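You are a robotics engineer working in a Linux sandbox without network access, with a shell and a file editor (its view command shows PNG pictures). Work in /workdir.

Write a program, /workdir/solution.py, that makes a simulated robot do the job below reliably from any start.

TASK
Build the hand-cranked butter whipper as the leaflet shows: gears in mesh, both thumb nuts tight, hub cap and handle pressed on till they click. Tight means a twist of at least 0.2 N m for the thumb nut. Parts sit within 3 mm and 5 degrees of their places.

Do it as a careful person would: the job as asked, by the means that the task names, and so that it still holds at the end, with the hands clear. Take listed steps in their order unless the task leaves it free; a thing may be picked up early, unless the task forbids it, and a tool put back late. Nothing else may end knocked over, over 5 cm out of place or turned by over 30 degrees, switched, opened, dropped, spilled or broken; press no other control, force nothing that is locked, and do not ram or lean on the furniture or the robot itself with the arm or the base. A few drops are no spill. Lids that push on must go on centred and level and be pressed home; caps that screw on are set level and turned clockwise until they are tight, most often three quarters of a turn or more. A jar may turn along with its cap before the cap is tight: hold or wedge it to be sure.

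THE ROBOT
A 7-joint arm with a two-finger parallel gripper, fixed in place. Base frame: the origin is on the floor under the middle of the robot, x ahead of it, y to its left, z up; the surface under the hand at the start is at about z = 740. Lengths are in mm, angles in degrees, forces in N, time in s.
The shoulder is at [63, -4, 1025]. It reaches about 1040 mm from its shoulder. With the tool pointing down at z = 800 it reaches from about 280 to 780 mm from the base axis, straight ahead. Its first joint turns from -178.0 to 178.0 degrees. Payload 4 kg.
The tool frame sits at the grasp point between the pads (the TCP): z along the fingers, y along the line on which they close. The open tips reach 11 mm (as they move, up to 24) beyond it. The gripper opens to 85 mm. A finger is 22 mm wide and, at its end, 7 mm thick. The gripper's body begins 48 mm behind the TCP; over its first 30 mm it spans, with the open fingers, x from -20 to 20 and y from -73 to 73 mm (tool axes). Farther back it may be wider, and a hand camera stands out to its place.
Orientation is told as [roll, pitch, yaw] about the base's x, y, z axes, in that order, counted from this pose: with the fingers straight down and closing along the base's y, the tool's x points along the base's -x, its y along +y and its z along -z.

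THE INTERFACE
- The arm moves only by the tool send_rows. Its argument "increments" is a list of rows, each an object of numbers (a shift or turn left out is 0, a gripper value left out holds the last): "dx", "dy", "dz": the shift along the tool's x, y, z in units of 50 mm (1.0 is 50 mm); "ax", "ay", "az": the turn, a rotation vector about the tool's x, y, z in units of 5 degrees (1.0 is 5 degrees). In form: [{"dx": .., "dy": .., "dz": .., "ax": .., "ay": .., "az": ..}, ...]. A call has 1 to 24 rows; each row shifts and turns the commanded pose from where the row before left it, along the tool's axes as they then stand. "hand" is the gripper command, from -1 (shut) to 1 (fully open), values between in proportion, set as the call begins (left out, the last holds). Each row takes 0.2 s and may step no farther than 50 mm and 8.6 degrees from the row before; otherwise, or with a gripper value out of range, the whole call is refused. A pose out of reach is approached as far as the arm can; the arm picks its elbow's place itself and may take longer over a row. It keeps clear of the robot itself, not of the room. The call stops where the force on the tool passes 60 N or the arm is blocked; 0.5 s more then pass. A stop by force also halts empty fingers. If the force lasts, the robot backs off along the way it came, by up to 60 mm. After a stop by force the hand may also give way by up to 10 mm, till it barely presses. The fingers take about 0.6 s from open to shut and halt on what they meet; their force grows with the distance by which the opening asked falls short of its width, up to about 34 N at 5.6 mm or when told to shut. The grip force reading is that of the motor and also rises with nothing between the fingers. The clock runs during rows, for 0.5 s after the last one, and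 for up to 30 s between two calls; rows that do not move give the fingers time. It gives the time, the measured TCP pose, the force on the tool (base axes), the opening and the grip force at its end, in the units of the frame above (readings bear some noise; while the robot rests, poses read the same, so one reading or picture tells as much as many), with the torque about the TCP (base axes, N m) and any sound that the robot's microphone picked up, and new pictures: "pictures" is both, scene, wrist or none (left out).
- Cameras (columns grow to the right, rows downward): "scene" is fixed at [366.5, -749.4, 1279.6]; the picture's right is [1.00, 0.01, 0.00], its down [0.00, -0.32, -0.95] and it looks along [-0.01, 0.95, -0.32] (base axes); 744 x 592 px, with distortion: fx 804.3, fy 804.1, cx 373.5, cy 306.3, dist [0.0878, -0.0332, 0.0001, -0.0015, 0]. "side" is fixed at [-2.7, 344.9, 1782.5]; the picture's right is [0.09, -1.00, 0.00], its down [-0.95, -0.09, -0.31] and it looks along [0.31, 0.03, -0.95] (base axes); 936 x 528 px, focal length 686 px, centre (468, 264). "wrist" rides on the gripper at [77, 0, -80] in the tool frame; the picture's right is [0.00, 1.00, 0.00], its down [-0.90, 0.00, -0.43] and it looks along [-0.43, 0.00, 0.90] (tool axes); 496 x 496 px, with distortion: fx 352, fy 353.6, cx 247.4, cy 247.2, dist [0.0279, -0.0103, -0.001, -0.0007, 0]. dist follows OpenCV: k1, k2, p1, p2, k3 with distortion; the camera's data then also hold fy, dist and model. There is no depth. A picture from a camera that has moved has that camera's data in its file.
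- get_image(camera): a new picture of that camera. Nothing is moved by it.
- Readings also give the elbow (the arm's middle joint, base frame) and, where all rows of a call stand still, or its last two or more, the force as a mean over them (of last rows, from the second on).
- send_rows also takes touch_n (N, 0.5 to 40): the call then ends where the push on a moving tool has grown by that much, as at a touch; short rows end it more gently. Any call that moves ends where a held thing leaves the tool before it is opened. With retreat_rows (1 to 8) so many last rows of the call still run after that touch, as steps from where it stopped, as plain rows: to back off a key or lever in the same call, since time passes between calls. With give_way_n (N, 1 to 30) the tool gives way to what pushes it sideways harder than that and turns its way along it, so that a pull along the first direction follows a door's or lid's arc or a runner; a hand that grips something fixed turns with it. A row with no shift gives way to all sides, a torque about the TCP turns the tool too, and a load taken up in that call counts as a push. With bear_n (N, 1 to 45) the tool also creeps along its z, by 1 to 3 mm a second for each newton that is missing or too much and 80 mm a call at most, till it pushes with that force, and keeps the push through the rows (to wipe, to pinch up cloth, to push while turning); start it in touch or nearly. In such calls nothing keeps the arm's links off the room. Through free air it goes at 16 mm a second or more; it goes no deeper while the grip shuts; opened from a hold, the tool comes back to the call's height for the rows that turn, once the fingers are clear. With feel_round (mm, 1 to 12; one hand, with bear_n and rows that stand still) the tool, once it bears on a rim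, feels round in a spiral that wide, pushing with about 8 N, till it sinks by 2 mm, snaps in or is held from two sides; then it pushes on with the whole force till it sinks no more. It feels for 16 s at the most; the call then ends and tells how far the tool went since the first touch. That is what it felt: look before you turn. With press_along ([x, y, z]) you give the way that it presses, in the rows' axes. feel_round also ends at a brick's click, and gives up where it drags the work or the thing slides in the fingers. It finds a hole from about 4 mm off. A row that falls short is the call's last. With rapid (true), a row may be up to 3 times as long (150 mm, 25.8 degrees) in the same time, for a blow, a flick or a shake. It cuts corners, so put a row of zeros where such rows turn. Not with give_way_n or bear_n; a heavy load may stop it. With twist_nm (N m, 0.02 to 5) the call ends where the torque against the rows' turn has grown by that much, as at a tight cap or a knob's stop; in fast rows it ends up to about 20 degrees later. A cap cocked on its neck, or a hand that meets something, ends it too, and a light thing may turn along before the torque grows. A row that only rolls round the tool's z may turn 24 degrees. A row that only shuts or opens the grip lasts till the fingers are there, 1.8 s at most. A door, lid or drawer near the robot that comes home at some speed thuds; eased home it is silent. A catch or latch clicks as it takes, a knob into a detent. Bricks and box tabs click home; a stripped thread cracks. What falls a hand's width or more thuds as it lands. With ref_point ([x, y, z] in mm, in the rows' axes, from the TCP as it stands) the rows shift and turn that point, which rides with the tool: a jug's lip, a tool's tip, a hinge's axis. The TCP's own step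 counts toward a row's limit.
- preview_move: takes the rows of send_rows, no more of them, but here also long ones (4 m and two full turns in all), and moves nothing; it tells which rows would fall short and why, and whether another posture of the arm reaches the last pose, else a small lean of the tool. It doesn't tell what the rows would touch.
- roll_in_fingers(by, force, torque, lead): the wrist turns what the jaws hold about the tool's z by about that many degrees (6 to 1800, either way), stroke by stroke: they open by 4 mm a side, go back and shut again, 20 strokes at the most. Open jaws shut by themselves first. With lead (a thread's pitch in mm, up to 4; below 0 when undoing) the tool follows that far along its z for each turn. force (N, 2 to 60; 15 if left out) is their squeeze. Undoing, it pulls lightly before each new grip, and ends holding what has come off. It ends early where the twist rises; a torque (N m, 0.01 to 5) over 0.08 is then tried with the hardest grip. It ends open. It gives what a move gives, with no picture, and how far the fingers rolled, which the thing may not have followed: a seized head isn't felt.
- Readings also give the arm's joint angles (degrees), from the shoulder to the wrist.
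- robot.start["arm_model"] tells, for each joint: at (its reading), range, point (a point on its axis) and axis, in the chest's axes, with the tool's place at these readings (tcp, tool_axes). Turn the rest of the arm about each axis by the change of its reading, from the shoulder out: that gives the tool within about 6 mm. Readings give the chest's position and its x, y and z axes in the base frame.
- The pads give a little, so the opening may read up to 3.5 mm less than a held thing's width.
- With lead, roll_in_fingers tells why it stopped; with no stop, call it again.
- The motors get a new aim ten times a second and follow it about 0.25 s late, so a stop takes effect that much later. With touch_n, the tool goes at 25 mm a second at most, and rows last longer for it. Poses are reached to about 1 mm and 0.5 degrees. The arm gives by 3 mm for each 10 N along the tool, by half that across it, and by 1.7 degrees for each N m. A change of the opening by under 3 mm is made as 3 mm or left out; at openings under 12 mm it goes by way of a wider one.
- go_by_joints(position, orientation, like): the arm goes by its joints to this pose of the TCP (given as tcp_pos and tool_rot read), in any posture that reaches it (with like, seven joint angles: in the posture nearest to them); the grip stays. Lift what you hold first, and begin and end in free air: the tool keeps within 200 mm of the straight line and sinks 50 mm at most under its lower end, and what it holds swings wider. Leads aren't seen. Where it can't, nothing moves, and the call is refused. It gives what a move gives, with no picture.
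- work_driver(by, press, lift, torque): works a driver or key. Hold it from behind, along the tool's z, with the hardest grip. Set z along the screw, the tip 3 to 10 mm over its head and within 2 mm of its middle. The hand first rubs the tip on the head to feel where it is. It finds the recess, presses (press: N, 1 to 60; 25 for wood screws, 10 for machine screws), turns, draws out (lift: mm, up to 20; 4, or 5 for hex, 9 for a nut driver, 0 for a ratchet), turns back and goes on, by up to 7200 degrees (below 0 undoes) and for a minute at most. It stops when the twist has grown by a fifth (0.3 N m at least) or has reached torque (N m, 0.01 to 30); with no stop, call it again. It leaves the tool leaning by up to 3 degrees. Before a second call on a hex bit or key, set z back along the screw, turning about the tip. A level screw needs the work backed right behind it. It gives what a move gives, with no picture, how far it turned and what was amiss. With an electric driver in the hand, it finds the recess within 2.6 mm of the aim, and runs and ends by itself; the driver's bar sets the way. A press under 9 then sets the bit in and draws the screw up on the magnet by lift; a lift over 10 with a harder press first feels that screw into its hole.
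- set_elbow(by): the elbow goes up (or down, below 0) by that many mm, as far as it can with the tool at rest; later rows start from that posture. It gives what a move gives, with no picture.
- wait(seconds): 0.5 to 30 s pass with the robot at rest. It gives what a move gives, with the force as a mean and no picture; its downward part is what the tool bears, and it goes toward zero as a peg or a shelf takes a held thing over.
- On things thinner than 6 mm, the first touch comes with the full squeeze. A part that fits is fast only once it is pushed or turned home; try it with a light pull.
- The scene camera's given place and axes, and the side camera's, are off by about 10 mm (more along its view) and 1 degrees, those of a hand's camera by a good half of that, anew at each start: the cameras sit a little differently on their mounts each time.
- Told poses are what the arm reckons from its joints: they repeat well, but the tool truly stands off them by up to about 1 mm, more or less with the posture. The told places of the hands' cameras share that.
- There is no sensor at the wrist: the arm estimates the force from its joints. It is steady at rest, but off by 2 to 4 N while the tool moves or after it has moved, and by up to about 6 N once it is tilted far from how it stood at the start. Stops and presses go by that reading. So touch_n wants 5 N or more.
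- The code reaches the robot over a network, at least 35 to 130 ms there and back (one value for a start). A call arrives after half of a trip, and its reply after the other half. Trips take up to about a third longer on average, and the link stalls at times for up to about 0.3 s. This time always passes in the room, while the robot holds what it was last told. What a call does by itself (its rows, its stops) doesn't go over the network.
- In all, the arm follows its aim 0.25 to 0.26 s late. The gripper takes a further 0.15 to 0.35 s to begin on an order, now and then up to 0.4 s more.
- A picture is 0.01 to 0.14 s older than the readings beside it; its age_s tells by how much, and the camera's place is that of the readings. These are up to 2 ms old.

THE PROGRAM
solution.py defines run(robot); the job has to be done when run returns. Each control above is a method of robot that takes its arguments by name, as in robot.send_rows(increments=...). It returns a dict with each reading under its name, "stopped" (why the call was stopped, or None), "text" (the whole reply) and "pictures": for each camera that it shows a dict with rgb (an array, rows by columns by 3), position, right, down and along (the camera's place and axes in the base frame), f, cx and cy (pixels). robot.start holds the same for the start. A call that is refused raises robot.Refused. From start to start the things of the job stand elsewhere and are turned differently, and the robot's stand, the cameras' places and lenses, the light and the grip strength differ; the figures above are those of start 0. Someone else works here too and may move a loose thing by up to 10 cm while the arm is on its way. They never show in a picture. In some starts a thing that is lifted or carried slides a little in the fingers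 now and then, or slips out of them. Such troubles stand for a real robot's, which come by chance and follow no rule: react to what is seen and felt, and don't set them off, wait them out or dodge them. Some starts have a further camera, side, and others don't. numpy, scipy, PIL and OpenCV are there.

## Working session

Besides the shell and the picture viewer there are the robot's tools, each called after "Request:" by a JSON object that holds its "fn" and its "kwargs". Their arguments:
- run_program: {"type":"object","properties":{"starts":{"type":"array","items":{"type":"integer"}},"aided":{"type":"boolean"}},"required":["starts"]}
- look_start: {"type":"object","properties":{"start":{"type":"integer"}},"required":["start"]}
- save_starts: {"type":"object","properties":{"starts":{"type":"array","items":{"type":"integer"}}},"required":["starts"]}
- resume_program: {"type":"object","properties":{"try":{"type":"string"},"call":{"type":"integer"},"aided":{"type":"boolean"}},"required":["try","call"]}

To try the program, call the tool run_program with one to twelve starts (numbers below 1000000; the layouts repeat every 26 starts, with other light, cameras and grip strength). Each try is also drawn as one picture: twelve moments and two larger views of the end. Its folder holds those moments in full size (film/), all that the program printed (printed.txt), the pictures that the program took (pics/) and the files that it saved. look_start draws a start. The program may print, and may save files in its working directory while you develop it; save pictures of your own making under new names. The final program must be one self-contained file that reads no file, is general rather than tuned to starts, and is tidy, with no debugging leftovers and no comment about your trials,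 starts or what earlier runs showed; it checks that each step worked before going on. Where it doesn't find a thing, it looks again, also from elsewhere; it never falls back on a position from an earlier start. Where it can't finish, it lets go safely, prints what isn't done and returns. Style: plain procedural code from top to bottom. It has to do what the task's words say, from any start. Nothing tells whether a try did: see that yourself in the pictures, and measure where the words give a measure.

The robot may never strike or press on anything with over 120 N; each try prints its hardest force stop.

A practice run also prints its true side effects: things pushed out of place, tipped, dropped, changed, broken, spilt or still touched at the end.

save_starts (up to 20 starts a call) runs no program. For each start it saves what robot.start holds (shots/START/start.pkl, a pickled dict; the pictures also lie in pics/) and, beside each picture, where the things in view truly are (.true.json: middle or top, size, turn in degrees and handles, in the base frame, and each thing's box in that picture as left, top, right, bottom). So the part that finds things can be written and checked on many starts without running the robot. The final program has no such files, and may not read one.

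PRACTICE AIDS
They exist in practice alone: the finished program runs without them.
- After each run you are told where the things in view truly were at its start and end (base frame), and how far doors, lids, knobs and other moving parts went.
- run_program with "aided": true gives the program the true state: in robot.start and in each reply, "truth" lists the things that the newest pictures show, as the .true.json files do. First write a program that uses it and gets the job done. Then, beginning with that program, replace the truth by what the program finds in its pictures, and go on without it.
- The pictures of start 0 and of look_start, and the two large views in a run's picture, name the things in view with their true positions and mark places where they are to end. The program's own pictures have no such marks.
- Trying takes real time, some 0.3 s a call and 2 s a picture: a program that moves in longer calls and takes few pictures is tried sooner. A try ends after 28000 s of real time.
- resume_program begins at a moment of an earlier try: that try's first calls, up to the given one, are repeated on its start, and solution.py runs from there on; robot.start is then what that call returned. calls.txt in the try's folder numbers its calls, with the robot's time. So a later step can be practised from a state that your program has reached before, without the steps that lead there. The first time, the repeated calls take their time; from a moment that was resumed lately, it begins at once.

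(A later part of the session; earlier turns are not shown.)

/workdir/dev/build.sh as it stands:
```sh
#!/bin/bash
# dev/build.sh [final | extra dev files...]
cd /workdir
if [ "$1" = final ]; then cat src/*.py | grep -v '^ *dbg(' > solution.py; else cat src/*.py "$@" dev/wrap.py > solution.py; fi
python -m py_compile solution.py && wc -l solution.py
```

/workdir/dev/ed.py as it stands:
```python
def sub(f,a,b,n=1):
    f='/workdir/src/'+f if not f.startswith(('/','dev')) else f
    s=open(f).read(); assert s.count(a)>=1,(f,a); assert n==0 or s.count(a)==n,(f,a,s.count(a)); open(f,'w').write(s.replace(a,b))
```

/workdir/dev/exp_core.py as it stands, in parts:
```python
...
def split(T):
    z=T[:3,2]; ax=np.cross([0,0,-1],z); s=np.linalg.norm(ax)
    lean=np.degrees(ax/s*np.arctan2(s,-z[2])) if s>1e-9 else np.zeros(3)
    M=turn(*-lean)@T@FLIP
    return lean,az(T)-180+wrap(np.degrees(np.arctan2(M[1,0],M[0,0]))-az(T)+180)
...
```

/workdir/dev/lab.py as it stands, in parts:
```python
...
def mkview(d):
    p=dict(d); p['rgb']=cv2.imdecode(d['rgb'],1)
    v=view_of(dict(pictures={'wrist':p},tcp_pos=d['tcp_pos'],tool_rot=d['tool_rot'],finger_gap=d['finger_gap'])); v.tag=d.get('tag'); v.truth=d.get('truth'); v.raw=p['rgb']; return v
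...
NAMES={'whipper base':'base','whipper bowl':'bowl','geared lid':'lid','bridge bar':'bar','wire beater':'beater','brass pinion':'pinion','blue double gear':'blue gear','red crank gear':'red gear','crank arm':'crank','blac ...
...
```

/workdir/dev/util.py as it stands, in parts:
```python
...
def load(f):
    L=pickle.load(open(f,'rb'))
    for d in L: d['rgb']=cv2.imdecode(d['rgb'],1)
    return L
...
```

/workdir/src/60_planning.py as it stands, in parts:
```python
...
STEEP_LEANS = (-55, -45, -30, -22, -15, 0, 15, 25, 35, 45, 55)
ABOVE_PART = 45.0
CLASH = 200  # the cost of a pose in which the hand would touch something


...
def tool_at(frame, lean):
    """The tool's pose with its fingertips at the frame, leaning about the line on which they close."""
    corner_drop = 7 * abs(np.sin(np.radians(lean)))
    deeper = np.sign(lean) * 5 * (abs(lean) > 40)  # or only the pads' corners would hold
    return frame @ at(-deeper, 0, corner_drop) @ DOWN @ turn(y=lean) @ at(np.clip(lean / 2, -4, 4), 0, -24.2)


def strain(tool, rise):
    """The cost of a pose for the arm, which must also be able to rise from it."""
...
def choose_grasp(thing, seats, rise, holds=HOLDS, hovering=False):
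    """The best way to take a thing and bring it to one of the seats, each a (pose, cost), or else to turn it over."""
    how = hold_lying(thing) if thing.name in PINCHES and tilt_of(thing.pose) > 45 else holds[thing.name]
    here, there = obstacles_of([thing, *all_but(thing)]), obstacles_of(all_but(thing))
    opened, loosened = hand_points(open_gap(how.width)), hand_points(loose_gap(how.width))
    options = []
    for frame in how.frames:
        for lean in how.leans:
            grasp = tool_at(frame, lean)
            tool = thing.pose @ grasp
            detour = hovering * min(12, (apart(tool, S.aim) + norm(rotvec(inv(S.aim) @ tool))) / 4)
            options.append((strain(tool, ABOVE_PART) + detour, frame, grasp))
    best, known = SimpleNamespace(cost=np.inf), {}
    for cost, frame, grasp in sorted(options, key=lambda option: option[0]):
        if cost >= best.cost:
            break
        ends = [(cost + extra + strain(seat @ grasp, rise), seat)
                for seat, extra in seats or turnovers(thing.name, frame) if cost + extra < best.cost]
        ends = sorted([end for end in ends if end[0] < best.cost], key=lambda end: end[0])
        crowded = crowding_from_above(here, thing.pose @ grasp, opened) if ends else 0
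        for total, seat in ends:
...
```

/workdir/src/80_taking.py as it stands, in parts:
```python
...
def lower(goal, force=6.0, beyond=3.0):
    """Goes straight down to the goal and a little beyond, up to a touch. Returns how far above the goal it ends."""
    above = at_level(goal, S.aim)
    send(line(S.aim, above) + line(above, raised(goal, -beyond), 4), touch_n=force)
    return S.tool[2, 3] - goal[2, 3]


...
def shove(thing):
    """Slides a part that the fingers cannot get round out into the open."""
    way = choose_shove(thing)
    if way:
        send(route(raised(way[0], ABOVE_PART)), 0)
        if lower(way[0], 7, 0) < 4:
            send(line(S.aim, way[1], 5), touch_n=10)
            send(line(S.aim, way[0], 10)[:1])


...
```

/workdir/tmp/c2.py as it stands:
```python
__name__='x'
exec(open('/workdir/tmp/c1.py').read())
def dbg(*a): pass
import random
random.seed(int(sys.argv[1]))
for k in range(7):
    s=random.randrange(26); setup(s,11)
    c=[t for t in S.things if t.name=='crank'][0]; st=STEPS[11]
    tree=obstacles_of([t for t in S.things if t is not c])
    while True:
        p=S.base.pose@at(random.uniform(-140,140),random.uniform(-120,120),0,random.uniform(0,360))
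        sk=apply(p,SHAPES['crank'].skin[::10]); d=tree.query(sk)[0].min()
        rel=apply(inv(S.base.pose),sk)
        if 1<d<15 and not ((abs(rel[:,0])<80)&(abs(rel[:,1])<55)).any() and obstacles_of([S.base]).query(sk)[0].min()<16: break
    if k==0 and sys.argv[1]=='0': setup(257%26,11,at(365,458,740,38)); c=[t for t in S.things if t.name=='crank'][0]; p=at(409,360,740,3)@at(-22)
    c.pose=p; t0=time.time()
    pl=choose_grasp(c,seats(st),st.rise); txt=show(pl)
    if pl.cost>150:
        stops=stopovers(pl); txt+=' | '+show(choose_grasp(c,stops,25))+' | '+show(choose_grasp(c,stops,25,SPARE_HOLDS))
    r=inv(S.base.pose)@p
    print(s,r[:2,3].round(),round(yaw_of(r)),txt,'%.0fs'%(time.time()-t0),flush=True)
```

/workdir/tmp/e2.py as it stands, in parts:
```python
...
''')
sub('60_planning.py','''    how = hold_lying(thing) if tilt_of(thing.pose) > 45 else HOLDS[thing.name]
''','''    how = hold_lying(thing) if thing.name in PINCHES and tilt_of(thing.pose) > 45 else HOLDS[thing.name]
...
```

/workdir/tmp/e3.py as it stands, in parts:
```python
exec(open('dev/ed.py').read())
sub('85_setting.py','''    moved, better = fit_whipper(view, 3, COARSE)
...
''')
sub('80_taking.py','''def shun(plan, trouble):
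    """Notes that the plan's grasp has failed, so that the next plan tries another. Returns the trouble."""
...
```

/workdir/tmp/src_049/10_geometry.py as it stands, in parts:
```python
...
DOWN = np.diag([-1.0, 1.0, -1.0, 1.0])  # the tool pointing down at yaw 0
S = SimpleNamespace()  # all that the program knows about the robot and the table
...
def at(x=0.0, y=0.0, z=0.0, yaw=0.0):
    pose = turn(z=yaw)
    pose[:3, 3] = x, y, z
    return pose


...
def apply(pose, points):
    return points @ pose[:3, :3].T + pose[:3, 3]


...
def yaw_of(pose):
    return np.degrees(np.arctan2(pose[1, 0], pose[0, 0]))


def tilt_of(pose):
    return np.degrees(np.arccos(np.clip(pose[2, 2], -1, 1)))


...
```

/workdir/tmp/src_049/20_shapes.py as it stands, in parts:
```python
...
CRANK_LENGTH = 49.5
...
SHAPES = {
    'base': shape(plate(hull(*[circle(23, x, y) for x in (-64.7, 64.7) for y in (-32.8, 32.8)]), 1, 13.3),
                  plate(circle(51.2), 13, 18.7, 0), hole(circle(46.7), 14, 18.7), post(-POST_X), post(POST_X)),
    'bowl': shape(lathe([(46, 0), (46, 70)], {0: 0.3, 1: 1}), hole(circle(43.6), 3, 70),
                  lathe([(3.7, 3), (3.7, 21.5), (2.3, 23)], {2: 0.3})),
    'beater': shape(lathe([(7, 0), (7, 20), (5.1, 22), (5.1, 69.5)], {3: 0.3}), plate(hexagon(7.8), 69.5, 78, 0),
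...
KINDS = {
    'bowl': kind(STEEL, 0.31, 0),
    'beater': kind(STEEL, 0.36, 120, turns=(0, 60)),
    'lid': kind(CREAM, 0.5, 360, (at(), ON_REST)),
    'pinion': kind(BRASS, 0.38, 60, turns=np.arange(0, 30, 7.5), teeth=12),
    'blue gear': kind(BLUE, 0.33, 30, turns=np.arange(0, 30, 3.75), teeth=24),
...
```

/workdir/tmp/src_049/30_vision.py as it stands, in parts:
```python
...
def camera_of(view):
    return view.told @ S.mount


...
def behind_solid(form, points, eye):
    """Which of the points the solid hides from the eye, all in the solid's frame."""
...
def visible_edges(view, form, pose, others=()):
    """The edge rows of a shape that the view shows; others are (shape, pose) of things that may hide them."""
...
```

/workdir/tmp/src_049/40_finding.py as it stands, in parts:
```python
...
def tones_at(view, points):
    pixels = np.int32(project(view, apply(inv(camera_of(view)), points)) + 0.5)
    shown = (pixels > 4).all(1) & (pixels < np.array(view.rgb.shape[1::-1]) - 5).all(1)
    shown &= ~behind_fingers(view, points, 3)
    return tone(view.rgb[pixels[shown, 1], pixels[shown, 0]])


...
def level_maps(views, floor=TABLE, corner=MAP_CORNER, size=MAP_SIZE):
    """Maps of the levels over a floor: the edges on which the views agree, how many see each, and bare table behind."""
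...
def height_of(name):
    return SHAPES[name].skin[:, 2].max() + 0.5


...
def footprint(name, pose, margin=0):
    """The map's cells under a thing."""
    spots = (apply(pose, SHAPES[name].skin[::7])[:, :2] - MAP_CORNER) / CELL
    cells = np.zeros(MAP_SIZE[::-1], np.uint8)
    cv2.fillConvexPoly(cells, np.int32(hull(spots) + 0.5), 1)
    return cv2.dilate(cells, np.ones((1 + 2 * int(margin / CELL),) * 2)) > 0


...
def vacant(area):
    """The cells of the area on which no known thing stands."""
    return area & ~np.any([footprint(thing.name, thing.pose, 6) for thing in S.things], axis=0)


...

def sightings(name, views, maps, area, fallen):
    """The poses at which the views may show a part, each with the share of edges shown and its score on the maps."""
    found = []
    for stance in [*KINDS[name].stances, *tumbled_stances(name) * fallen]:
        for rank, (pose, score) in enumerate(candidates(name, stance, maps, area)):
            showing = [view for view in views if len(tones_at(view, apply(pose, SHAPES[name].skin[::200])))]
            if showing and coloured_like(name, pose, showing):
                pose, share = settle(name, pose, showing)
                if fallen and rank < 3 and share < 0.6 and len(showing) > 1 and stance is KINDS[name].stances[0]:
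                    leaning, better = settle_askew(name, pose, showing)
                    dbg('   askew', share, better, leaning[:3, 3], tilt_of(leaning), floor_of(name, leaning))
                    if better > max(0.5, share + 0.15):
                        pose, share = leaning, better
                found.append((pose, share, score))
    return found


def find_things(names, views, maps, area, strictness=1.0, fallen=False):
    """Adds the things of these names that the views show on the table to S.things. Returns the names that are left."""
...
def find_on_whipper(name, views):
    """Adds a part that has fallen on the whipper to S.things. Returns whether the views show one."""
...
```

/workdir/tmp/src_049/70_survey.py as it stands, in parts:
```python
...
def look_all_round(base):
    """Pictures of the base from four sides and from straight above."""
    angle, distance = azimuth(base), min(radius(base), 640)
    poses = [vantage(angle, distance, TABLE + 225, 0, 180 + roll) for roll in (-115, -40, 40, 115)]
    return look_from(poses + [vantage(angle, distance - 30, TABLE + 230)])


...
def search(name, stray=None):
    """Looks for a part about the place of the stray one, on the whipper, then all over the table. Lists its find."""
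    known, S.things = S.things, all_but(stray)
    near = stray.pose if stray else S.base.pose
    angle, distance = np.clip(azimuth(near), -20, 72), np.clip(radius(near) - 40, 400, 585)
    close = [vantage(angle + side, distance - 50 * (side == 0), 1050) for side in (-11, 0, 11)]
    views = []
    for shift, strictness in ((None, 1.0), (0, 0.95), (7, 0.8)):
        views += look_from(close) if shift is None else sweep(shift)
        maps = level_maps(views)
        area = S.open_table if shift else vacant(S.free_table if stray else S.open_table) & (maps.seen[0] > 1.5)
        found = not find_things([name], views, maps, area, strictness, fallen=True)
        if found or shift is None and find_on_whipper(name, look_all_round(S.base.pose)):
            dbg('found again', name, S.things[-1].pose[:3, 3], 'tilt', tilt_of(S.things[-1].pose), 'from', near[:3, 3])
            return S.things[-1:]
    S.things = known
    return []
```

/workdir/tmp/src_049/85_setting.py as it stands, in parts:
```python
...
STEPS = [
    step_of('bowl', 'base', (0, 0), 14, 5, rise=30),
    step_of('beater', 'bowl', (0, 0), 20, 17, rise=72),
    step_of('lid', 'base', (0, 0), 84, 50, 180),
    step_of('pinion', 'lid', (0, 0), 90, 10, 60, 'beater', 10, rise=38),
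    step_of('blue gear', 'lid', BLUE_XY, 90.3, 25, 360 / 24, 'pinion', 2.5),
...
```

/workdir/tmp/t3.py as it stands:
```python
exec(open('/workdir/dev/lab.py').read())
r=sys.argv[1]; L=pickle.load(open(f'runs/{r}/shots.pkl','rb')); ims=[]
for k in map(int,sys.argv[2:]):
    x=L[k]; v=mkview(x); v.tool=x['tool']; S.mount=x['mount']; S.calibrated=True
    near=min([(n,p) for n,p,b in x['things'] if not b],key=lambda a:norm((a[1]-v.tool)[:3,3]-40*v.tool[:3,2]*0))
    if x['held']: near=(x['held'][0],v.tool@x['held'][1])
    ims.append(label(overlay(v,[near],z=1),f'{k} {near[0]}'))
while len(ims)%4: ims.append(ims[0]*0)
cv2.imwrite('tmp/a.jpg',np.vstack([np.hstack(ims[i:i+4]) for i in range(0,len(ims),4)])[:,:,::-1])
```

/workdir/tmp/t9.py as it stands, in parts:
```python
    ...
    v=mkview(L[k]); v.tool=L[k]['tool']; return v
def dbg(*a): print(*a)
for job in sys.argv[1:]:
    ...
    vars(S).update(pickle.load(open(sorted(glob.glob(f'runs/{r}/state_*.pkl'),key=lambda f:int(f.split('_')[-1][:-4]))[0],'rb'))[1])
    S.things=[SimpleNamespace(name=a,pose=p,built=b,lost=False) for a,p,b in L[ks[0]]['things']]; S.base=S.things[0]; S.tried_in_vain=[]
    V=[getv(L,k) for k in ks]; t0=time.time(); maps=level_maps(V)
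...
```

```bash
cd /workdir && python - <<'E'
exec(open('dev/ed.py').read())
sub('80_taking.py',"""        if lower(way[0], 7, 0) < 4:
""","""        if lower(way[0], 7, 0) < 4 or lower(way[0], 12, 0) < 4:
""")
sub('40_finding.py','''def sightings(name, views, maps, area, fallen):
''','''def in_view(view, name, pose):
    """Whether the view would show a part at that pose, with little of it behind the whipper."""
    points, eye, hidden = apply(pose, SHAPES[name].skin[::200]), camera_of(view)[:3, 3], False
    for part in S.things:
        if part.built and part.name in ('bowl', 'lid'):
            hidden |= behind_solid(SHAPES[part.name], apply(inv(part.pose), points), apply(inv(part.pose), eye))
    return len(tones_at(view, points)) > 0 and np.mean(hidden) < 0.3


def sightings(name, views, maps, area, fallen):
''')
sub('40_finding.py',"showing = [view for view in views if len(tones_at(view, apply(pose, SHAPES[name].skin[::200])))]","showing = [view for view in views if in_view(view, name, pose)]")
E
cat > tmp/c3.py <<'E'
exec(open('/workdir/dev/lab.py').read())
L=pickle.load(open('runs/050_start352/shots.pkl','rb'))
print({n:len(SHAPES[n].skin[::200]) for n in KINDS})
for r,ks in (('348',(44,55)),('349',(43,)),('352',(81,92))):
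    M=pickle.load(open(f'runs/050_start{r}/shots.pkl','rb'))
    for k in ks:
        c=[p for n,p,b in M[k]['things'] if n=='crank'][0]; print(r,k,'yaw',round(yaw_of(inv(c)@M[k]['tool']@DOWN)))
for k in (81,82):
    x=L[k]; v=mkview(x); v.tool=x['tool']; S.mount=x['mount']; S.calibrated=True
    for lean in (-24,-8,0,8,24,40):
        print(v.gap,lean,[len(visible_edges(v,SHAPES['crank'],v.tool@inv(tool_at(at(CRANK_LENGTH,0,12.5,y),lean)))) for y in range(0,181,15)])
E
python tmp/c3.py; for s in 348 350 352; do python - <<E
import pickle
L=pickle.load(open('/workdir/runs/050_start$s/shots.pkl','rb')); print($s,len(L))
E
done; ls runs/050_start350 | head -20
```

```text
{'bowl': 239, 'beater': 16, 'lid': 113, 'pinion': 10, 'blue gear': 37, 'red gear': 44, 'sleeve': 12, 'bar': 50, 'nut': 11, 'crank': 24, 'cap': 7, 'handle': 13, 'leaflet': 70}
348 44 yaw -15
348 55 yaw 45
349 43 yaw -15
352 81 yaw -15
352 92 yaw 105
22.0 -24 [312, 357, 352, 344, 342, 342, 337, 327, 307, 251, 183, 234, 370]
22.0 -8 [314, 352, 345, 340, 338, 337, 333, 323, 264, 205, 179, 229, 344]
22.0 0 [323, 344, 336, 337, 332, 331, 327, 291, 223, 167, 181, 230, 405]
22.0 8 [335, 336, 328, 327, 322, 323, 312, 252, 187, 151, 179, 230, 400]
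22.0 24 [344, 330, 321, 325, 322, 325, 298, 250, 179, 154, 181, 247, 375]
22.0 40 [384, 363, 351, 350, 334, 325, 272, 231, 180, 177, 223, 238, 318]
7.7 -24 [244, 291, 290, 290, 290, 289, 285, 279, 271, 250, 185, 126, 119]
7.7 -8 [244, 285, 285, 288, 286, 280, 280, 274, 233, 183, 136, 101, 102]
7.7 0 [244, 271, 272, 271, 266, 266, 257, 236, 194, 120, 74, 79, 80]
7.7 8 [246, 256, 256, 252, 253, 246, 243, 201, 149, 73, 51, 67, 74]
7.7 24 [239, 240, 244, 247, 250, 244, 232, 193, 132, 59, 52, 83, 74]
7.7 40 [260, 263, 273, 270, 266, 253, 212, 164, 119, 68, 81, 99, 70]
348 94
350 69
352 167
calls.txt
film
film.png
log.txt
pics
printed.txt
shots.pkl
solution.py
state_21.pkl
state_32.pkl
state_43.pkl
trace.pkl
```

```bash
cd /workdir && python tmp/t3.py 050_start352 91 92 81 82
```

```text
(no output)
```

View /workdir/tmp/a.jpg

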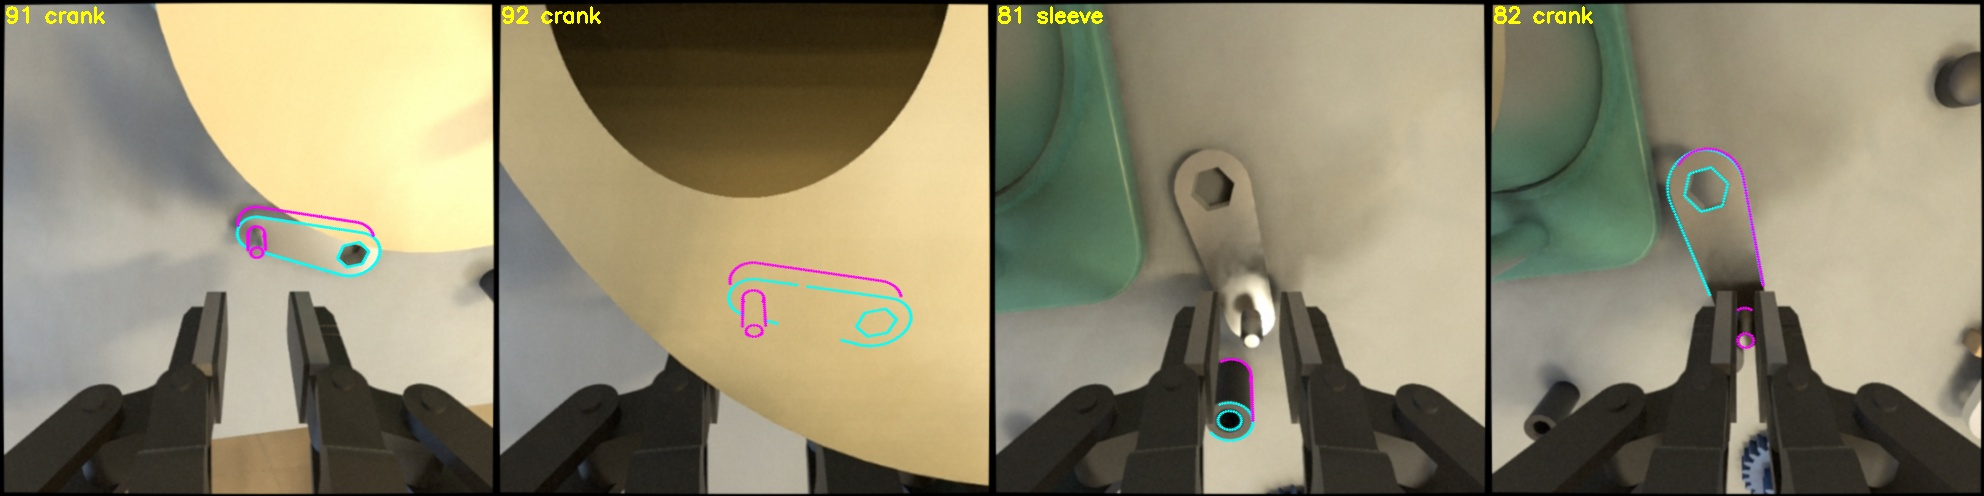

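```bash
cd /workdir && python - <<'E'
exec(open('dev/ed.py').read())
sub('40_finding.py','''def in_view(view, name, pose):
    """Whether the view would show a part at that pose, with little of it behind the whipper."""
    points, eye, hidden = apply(pose, SHAPES[name].skin[::200]), camera_of(view)[:3, 3], False
    for part in S.things:
        if part.built and part.name in ('bowl', 'lid'):
            hidden |= behind_solid(SHAPES[part.name], apply(inv(part.pose), points), apply(inv(part.pose), eye))
    return len(tones_at(view, points)) > 0 and np.mean(hidden) < 0.3
''','''def behind_whipper(points, eye):
    """The share of the points that the whipper's bowl and lid hide from the eye."""
    hidden = False
    for part in S.things:
        if part.built and part.name in ('bowl', 'lid'):
            hidden |= behind_solid(SHAPES[part.name], apply(inv(part.pose), points), apply(inv(part.pose), eye))
    return np.mean(hidden)


def in_view(view, points):
    return len(tones_at(view, points)) > 0 and behind_whipper(points, camera_of(view)[:3, 3]) < 0.3
''')
sub('40_finding.py',"if in_view(view, name, pose)]","if in_view(view, apply(pose, SHAPES[name].skin[::200]))]")
sub('60_planning.py',"""    options = []
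    for frame in how.frames:
""","""    skin, options = apply(thing.pose, SHAPES[thing.name].skin[::200]), []
    for frame in how.frames:
""")
sub('60_planning.py',"""            options.append((strain(tool, ABOVE_PART) + detour, frame, grasp))
""","""            blind = 100 * (behind_whipper(skin, apply(tool, CAMERA_PLACE)) > 0.7)
            options.append((strain(tool, ABOVE_PART) + detour + blind, frame, grasp))
""")
sub('60_planning.py',"ABOVE_PART = 45.0\n","ABOVE_PART = 45.0\nCAMERA_PLACE = np.array([77.0, 0, -80])  # in the tool's frame\n")
E
sed -i 's/^def dbg(\*a): print(\*a)/def dbg(*a): pass/; s/key=lambda f:int(f.split(._.)\[-1\]\[:-4\]))\[0\]/key=lambda f:int(f.split("_")[-1][:-4]))[0]/' tmp/t9.py; sed -i "s/^    S.things=\[Simple/    S.mount=L[ks[0]]['mount']; S.things=[Simple/" tmp/t9.py
(OMP_NUM_THREADS=1 python tmp/t9.py "050_start350:crank:range(33,36)" "050_start350:crank:range(36,41)" "050_start350:crank:range(33,41)" "050_start348:crank:range(62,65)" "050_start348:crank:range(62,70)" > tmp/o1.txt 2>&1 &  OMP_NUM_THREADS=1 python tmp/t9.py "050_start352:crank:range(34,37)" "050_start352:crank:range(37,42)" "050_start352:crank:range(34,42)" "050_start349:crank:range(39,42)" "050_start361:crank:range(33,36)" > tmp/o2.txt 2>&1; wait); cat tmp/o1.txt tmp/o2.txt
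```

```text
050_start350:crank:range(33,36) NOT FOUND 0 {((597.0, 320.0, 753.0), 0)} 4s
050_start350:crank:range(36,41) [574.73 328.53 753.32] 0 {((597.0, 320.0, 753.0), 0)} 5s
050_start350:crank:range(33,41) [574.68 328.51 753.37] 0 {((597.0, 320.0, 753.0), 0)} 6s
050_start348:crank:range(62,65) NOT FOUND 0 {((319.0, 440.0, 753.0), 0)} 5s
050_start348:crank:range(62,70) NOT FOUND 0 {((319.0, 440.0, 753.0), 0)} 7s
050_start352:crank:range(34,37) NOT FOUND 0 {((380.0, 435.0, 753.0), 0)} 4s
050_start352:crank:range(37,42) NOT FOUND 0 {((380.0, 435.0, 753.0), 0)} 5s
050_start352:crank:range(34,42) NOT FOUND 0 {((380.0, 435.0, 753.0), 0)} 7s
050_start349:crank:range(39,42) [404.16 418.15 752.83] 0 {((393.0, 397.0, 753.0), 0)} 5s
050_start361:crank:range(33,36) [267.89 488.98 752.88] 0 {((276.0, 511.0, 753.0), 0)} 5s
```

```bash
cd /workdir && python - <<'E'
exec(open('dev/ed.py').read())
sub('70_survey.py',"""        if found or shift is None and find_on_whipper(name, look_all_round(S.base.pose)):
""","""        if not found and shift is None:
            around = look_all_round(S.base.pose)
            found = find_on_whipper(name, around) or not find_things([name], around, level_maps(around), area_of(around), fallen=True)
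        if found:
""")
E
sed -n '/^def search/,$p' src/70_survey.py
```

```text
def search(name, stray=None):
    """Looks for a part about the place of the stray one, on the whipper, then all over the table. Lists its find."""
    known, S.things = S.things, all_but(stray)
    near = stray.pose if stray else S.base.pose
    angle, distance = np.clip(azimuth(near), -20, 72), np.clip(radius(near) - 40, 400, 585)
    close = [vantage(angle + side, distance - 50 * (side == 0), 1050) for side in (-11, 0, 11)]
    views = []
    for shift, strictness in ((None, 1.0), (0, 0.95), (7, 0.8)):
        views += look_from(close) if shift is None else sweep(shift)
        maps = level_maps(views)
        area = S.open_table if shift else vacant(S.free_table if stray else S.open_table) & (maps.seen[0] > 1.5)
        found = not find_things([name], views, maps, area, strictness, fallen=True)
        if not found and shift is None:
            around = look_all_round(S.base.pose)
            found = find_on_whipper(name, around) or not find_things([name], around, level_maps(around), area_of(around), fallen=True)
        if found:
            dbg('found again', name, S.things[-1].pose[:3, 3], 'tilt', tilt_of(S.things[-1].pose), 'from', near[:3, 3])
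            return S.things[-1:]
    S.things = known
    return []
```

```bash
cd /workdir && python - <<'E'
exec(open('dev/ed.py').read())
sub('70_survey.py',"""        if not found and shift is None:
            around = look_all_round(S.base.pose)
            found = find_on_whipper(name, around) or not find_things([name], around, level_maps(around), area_of(around), fallen=True)
        if found:
""","""        if found or shift is None and search_by_whipper(name):
""")
sub('70_survey.py','''def search(name, stray=None):
    """Looks for a part about the place of the stray one, on the whipper, then all over the table. Lists its find."""
''','''def search_by_whipper(name):
    """Looks all round the whipper for a part that has fallen on it or close beside it. Returns whether it shows."""
    views, beside = look_all_round(S.base.pose), vacant(S.free_table) & footprint('base', S.base.pose, 70)
    return find_on_whipper(name, views) or not find_things([name], views, level_maps(views), beside, fallen=True)


def search(name, stray=None):
    """Looks for a part about the place of the stray one, by the whipper, then all over the table. Lists its find."""
''')
E
cat > tmp/c4.py <<'E'
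exec(open('/workdir/dev/lab.py').read())
from collections import Counter
INV={v:k for k,v in NAMES.items()}
def getv(L,k):
    v=mkview(L[k]); v.tool=L[k]['tool']; return v
for r in sys.argv[1:]:
    try:
        L=pickle.load(open(f'{r}/shots.pkl','rb'))
        vars(S).update(pickle.load(open(sorted(glob.glob(f'{r}/state_*.pkl'),key=lambda f:int(f.split("_")[-1][:-4]))[0],'rb'))[1])
    except Exception as e: continue
    z=[round(x['tool'][2,3]) for x in L]; tl=[180-tilt_of(x['tool']) for x in L]
    for k in range(22,len(L)-4):
        if all(abs(z[k+i]-965)<4 and tl[k+i]<3 for i in range(4)) and tl[k+4]>20:
            S.mount=L[k]['mount']; S.tried_in_vain=[]
            miss=Counter(s.name for s in STEPS)-Counter(a for a,_,_ in L[k]['things'])
            for name in list(miss)[:1]:
                S.things=[SimpleNamespace(name=a,pose=p,built=b,lost=False) for a,p,b in L[k]['things']]; S.base=S.things[0]
                V=[getv(L,k+i) for i in range(5)]; t0=time.time()
                left=find_things([name],V,level_maps(V),vacant(S.free_table)&footprint('base',S.base.pose,70),fallen=True)
                T={(tuple(apply(inv(S.base.pose),np.array(t['centre'])).round().tolist()),t.get('tilt')) for v in V for t in v.truth or [] if t['name']==INV[name]}
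                p=S.things[-1].pose
                print(r[5:],k,name,'-' if left else ((inv(S.base.pose)@p@at(22*(name=='crank'),0,height_of(name)/2))[:3,3].round(),round(tilt_of(p))),T,flush=True)
E
ls -d runs/050* runs/045* runs/044* runs/043* > tmp/rl.txt; (OMP_NUM_THREADS=1 timeout 200 python tmp/c4.py $(awk 'NR%2' tmp/rl.txt | tac) > tmp/o1.txt 2>&1 &  OMP_NUM_THREADS=1 timeout 200 python tmp/c4.py $(awk 'NR%2==0' tmp/rl.txt | tac) > tmp/o2.txt 2>&1; wait); cat tmp/o1.txt tmp/o2.txt | cut -c1-170
```

```text
050_start352 37 crank - {((130.0, -30.0, 13.0), 0)}
050_start352 109 crank (array([ 69., -75.,  13.]), 0) {((68.0, -78.0, 13.0), 0)}
050_start352 134 crank (array([ 69., -75.,  13.]), 0) {((68.0, -78.0, 13.0), 0)}
050_start350 36 crank (array([-54., -96.,  13.]), 0) {((-54.0, -98.0, 13.0), 0)}
050_start348 65 crank - {((-117.0, 40.0, 13.0), 0)}
045_start334 41 bowl - {((-0.0, 1.0, 49.0), 0)}
045_start334 68 bowl - {((-0.0, 1.0, 49.0), 0)}
045_start334 95 bowl - {((-0.0, 1.0, 49.0), 0)}
045_start332 37 beater - {((-22.0, -155.0, 17.0), 114)}
045_start332 62 beater - {((-20.0, -155.0, 17.0), 114)}
045_start328 31 beater - {((-4.0, 3.0, 60.0), 0)}
045_start328 43 beater - {((-2.0, 5.0, 60.0), 0)}
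044_start326 52 blue gear - {((5.0, 37.0, 102.0), 1)}
044_start326 64 blue gear - {((4.0, 37.0, 102.0), 0)}
044_start326 76 blue gear - {((5.0, 37.0, 102.0), 1)}
044_start324 58 red gear - {((23.0, -2.0, 138.0), 5)}
044_start324 70 red gear - {((24.0, -1.0, 130.0), 0)}
044_start322 26 bowl - {((-1.0, 0.0, 49.0), 0)}
044_start320 61 sleeve - {((-31.0, 10.0, 99.0), 90), ((32.0, -110.0, 13.0), 0)}
044_start320 73 sleeve - {((-69.0, -1.0, 103.0), 0), ((-31.0, 10.0, 99.0), 90)}
044_start320 97 sleeve - {((-69.0, -1.0, 103.0), 0), ((66.0, -0.0, 103.0), 0)}
044_start320 109 sleeve - {((-69.0, -1.0, 103.0), 0), ((67.0, -1.0, 103.0), 0)}
043_start318 46 blue gear - {((-28.0, 30.0, 102.0), 0)}
043_start316 41 pinion - {((-0.0, -6.0, 102.0), 30)}
043_start316 50 pinion - {((-0.0, -6.0, 102.0), 30)}
043_start316 103 pinion - {((-0.0, -5.0, 102.0), 30)}
043_start314 73 bar - {((-0.0, 0.0, 119.0), 0)}
043_start312 51 red gear - {((21.0, -1.0, 130.0), 0)}
050_start361 75 crank (array([  9., -97.,  13.]), 0) {((11.0, -99.0, 13.0), 0)}
050_start361 112 crank (array([  9., -98.,  13.]), 0) {((11.0, -100.0, 13.0), 0)}
050_start351 36 crank - {((-61.0, 76.0, 12.0), 90)}
050_start349 53 crank - {((61.0, -63.0, 12.0), 90)}
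045_start335 38 beater - {((2.0, 4.0, 60.0), 0)}
045_start333 41 bowl - {((1.0, 1.0, 49.0), 0)}
045_start333 68 bowl - {((-0.0, 1.0, 49.0), 0)}
045_start331 41 bowl - {((-2.0, 2.0, 49.0), 0)}
045_start331 68 bowl - {((-0.0, 3.0, 49.0), 0)}
045_start331 86 beater - {((3.0, 3.0, 60.0), 0)}
045_start329 26 bowl (array([ 43., 103.,  42.]), 10) {((42.0, 104.0, 42.0), 9)}
045_start329 45 bowl - {((-1.0, 10.0, 54.0), 6)}
044_start327 41 pinion - {((-1.0, 9.0, 102.0), 30)}
044_start327 53 pinion - {((-0.0, -0.0, 95.0), 0)}
044_start327 70 blue gear - {((5.0, 36.0, 102.0), 1)}
044_start327 82 blue gear - {((4.0, 36.0, 102.0), 1)}
044_start325 31 bowl (array([99., 84., 43.]), 11) {((99.0, 85.0, 42.0), 11)}
044_start325 69 bowl - {((99.0, 85.0, 42.0), 11)}
044_start323 41 pinion - {((46.0, -16.0, 95.0), 0)}
044_start323 53 pinion - {((-1.0, 0.0, 95.0), 0)}
044_start323 65 pinion - {((-1.0, 0.0, 95.0), 0)}
044_start321 46 blue gear - {((5.0, 37.0, 102.0), 0)}
044_start321 58 blue gear - {((5.0, 36.0, 110.0), 4)}
044_start321 76 red gear - {((24.0, -1.0, 138.0), 5)}
044_start321 88 red gear - {((24.0, 2.0, 134.0), 4)}
043_start319 45 beater - {((-4.0, -13.0, 66.0), 15)}
043_start319 57 beater - {((-4.0, -0.0, 60.0), 0)}
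043_start319 69 beater - {((-4.0, 2.0, 60.0), 0)}
043_start317 41 pinion - {((-1.0, -0.0, 95.0), 0)}
043_start315 26 bowl - {((-1.0, -10.0, 60.0), 89)}
```

```bash
cd /workdir; (OMP_NUM_THREADS=1 timeout 200 python tmp/p1.py 23 10 4 > tmp/o1.txt 2>&1 &  OMP_NUM_THREADS=1 timeout 200 python tmp/c2.py 0 > tmp/o2.txt 2>&1; wait); cat tmp/o1.txt tmp/o2.txt | cut -c1-250; dev/build.sh final; awk 'length>120' solution.py; python tmp/unused.py; diff tmp/final_049.py solution.py
```

```text
23  {handle 53 l21 t-20 b34 r-1 -> l75 t75 b83 r-116} [ 23.  89. 145.]
10  {handle 43 l26 t19 b85 r-6 -> l68 t-65 b87 r-63} [ 23.  98. 147.]
4  {handle 37 l38 t-75 b30 r-19 -> l55 t55 b80 r-58} [ 23.  92. 147.]
12 [-44. -92.] -35 cost 260 crowded 257 lean 8 width 28 | cost 278 crowded 222 lean 32 width 28 | cost 15 crowded 4 lean 8 width 8 9s
24 [-113.   72.] -5 cost 11 crowded 8 lean 0 width 28 0s
17 [-67.  73.] -162 cost 270 crowded 264 lean 0 width 28 | cost 290 crowded 264 lean 0 width 28 | cost 19 crowded 5 lean 8 width 8 9s
0 [-78.  73.] 51 cost 267 crowded 264 lean 8 width 28 | cost 287 crowded 264 lean 8 width 28 | cost 15 crowded 4 lean 8 width 8 7s
17 [98. 95.] -148 cost 13 crowded 8 lean 0 width 28 1s
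13 [36. 83.] 87 cost 16 crowded 9 lean 16 width 28 0s
23 [  29. -102.] 45 cost 15 crowded 9 lean 16 width 28 0s
1882 solution.py
stored only []
[]
791a792,804
> def behind_whipper(points, eye):
>     """The share of the points that the whipper's bowl and lid hide from the eye."""
>     hidden = False
>     for part in S.things:
>         if part.built and part.name in ('bowl', 'lid'):
>             hidden |= behind_solid(SHAPES[part.name], apply(inv(part.pose), points), apply(inv(part.pose), eye))
>     return np.mean(hidden)
> 
> 
> def in_view(view, points):
>     return len(tones_at(view, points)) > 0 and behind_whipper(points, camera_of(view)[:3, 3]) < 0.3
> 
> 
797c810
<             showing = [view for view in views if len(tones_at(view, apply(pose, SHAPES[name].skin[::200])))]
---
>             showing = [view for view in views if in_view(view, apply(pose, SHAPES[name].skin[::200]))]
1108a1122
> CAMERA_PLACE = np.array([77.0, 0, -80])  # in the tool's frame
1127c1141
<     'crank': hold(28, [at(z=1.5)], (0, 180)),
---
>     'crank': hold(28, [at(z=1.5)], (0, 180), LEANS[:8]),
1131a1146,1148
> # Holds that serve only to bring a part out into the open.
> SPARE_HOLDS = {'crank': hold(7.8, [at(CRANK_LENGTH, 0, 12.5)])}
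> 
1214c1231
< def choose_grasp(thing, seats, rise, hovering=False):
---
> def choose_grasp(thing, seats, rise, holds=HOLDS, hovering=False):
1216c1233
<     how = hold_lying(thing) if thing.name in PINCHES and tilt_of(thing.pose) > 45 else HOLDS[thing.name]
---
>     how = hold_lying(thing) if thing.name in PINCHES and tilt_of(thing.pose) > 45 else holds[thing.name]
1219c1236
<     options = []
---
>     skin, options = apply(thing.pose, SHAPES[thing.name].skin[::200]), []
1225c1242,1243
<             options.append((strain(tool, ABOVE_PART) + detour, frame, grasp))
---
>             blind = 100 * (behind_whipper(skin, apply(tool, CAMERA_PLACE)) > 0.7)
>             options.append((strain(tool, ABOVE_PART) + detour + blind, frame, grasp))
1241c1259
<                                            grasp=grasp, width=how.width, seat=seat, seats=seats, rise=rise)
---
>                                            grasp=grasp, width=how.width, seat=seat, seats=seats, rise=rise, holds=holds)
1347a1366,1371
> def search_by_whipper(name):
>     """Looks all round the whipper for a part that has fallen on it or close beside it. Returns whether it shows."""
>     views, beside = look_all_round(S.base.pose), vacant(S.free_table) & footprint('base', S.base.pose, 70)
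>     return find_on_whipper(name, views) or not find_things([name], views, level_maps(views), beside, fallen=True)
> 
> 
1349c1373
<     """Looks for a part about the place of the stray one, on the whipper, then all over the table. Lists its find."""
---
>     """Looks for a part about the place of the stray one, by the whipper, then all over the table. Lists its find."""
1360c1384
<         if found or shift is None and find_on_whipper(name, look_all_round(S.base.pose)):
---
>         if found or shift is None and search_by_whipper(name):
1425c1449
<         if lower(way[0], 7, 0) < 4:
---
>         if lower(way[0], 7, 0) < 4 or lower(way[0], 12, 0) < 4:
1447c1471
<         plan = choose_grasp(plan.thing, plan.seats, plan.rise, hovering=True)
---
>         plan = choose_grasp(plan.thing, plan.seats, plan.rise, plan.holds, hovering=True)
1553c1577,1579
<         detour = choose_grasp(plan.thing, stopovers(plan), 25)
---
>         stops = stopovers(plan)
>         detours = [choose_grasp(plan.thing, stops, 25, holds) for holds in (HOLDS, SPARE_HOLDS) if name in holds]
>         detour = min(detours, key=lambda plan: plan.cost)
```

```bash
cd /workdir && python -m py_compile solution.py && cp solution.py tmp/final_051.py && cp -r src tmp/src_051; grep -c "dbg" solution.py
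```

```text
0
```

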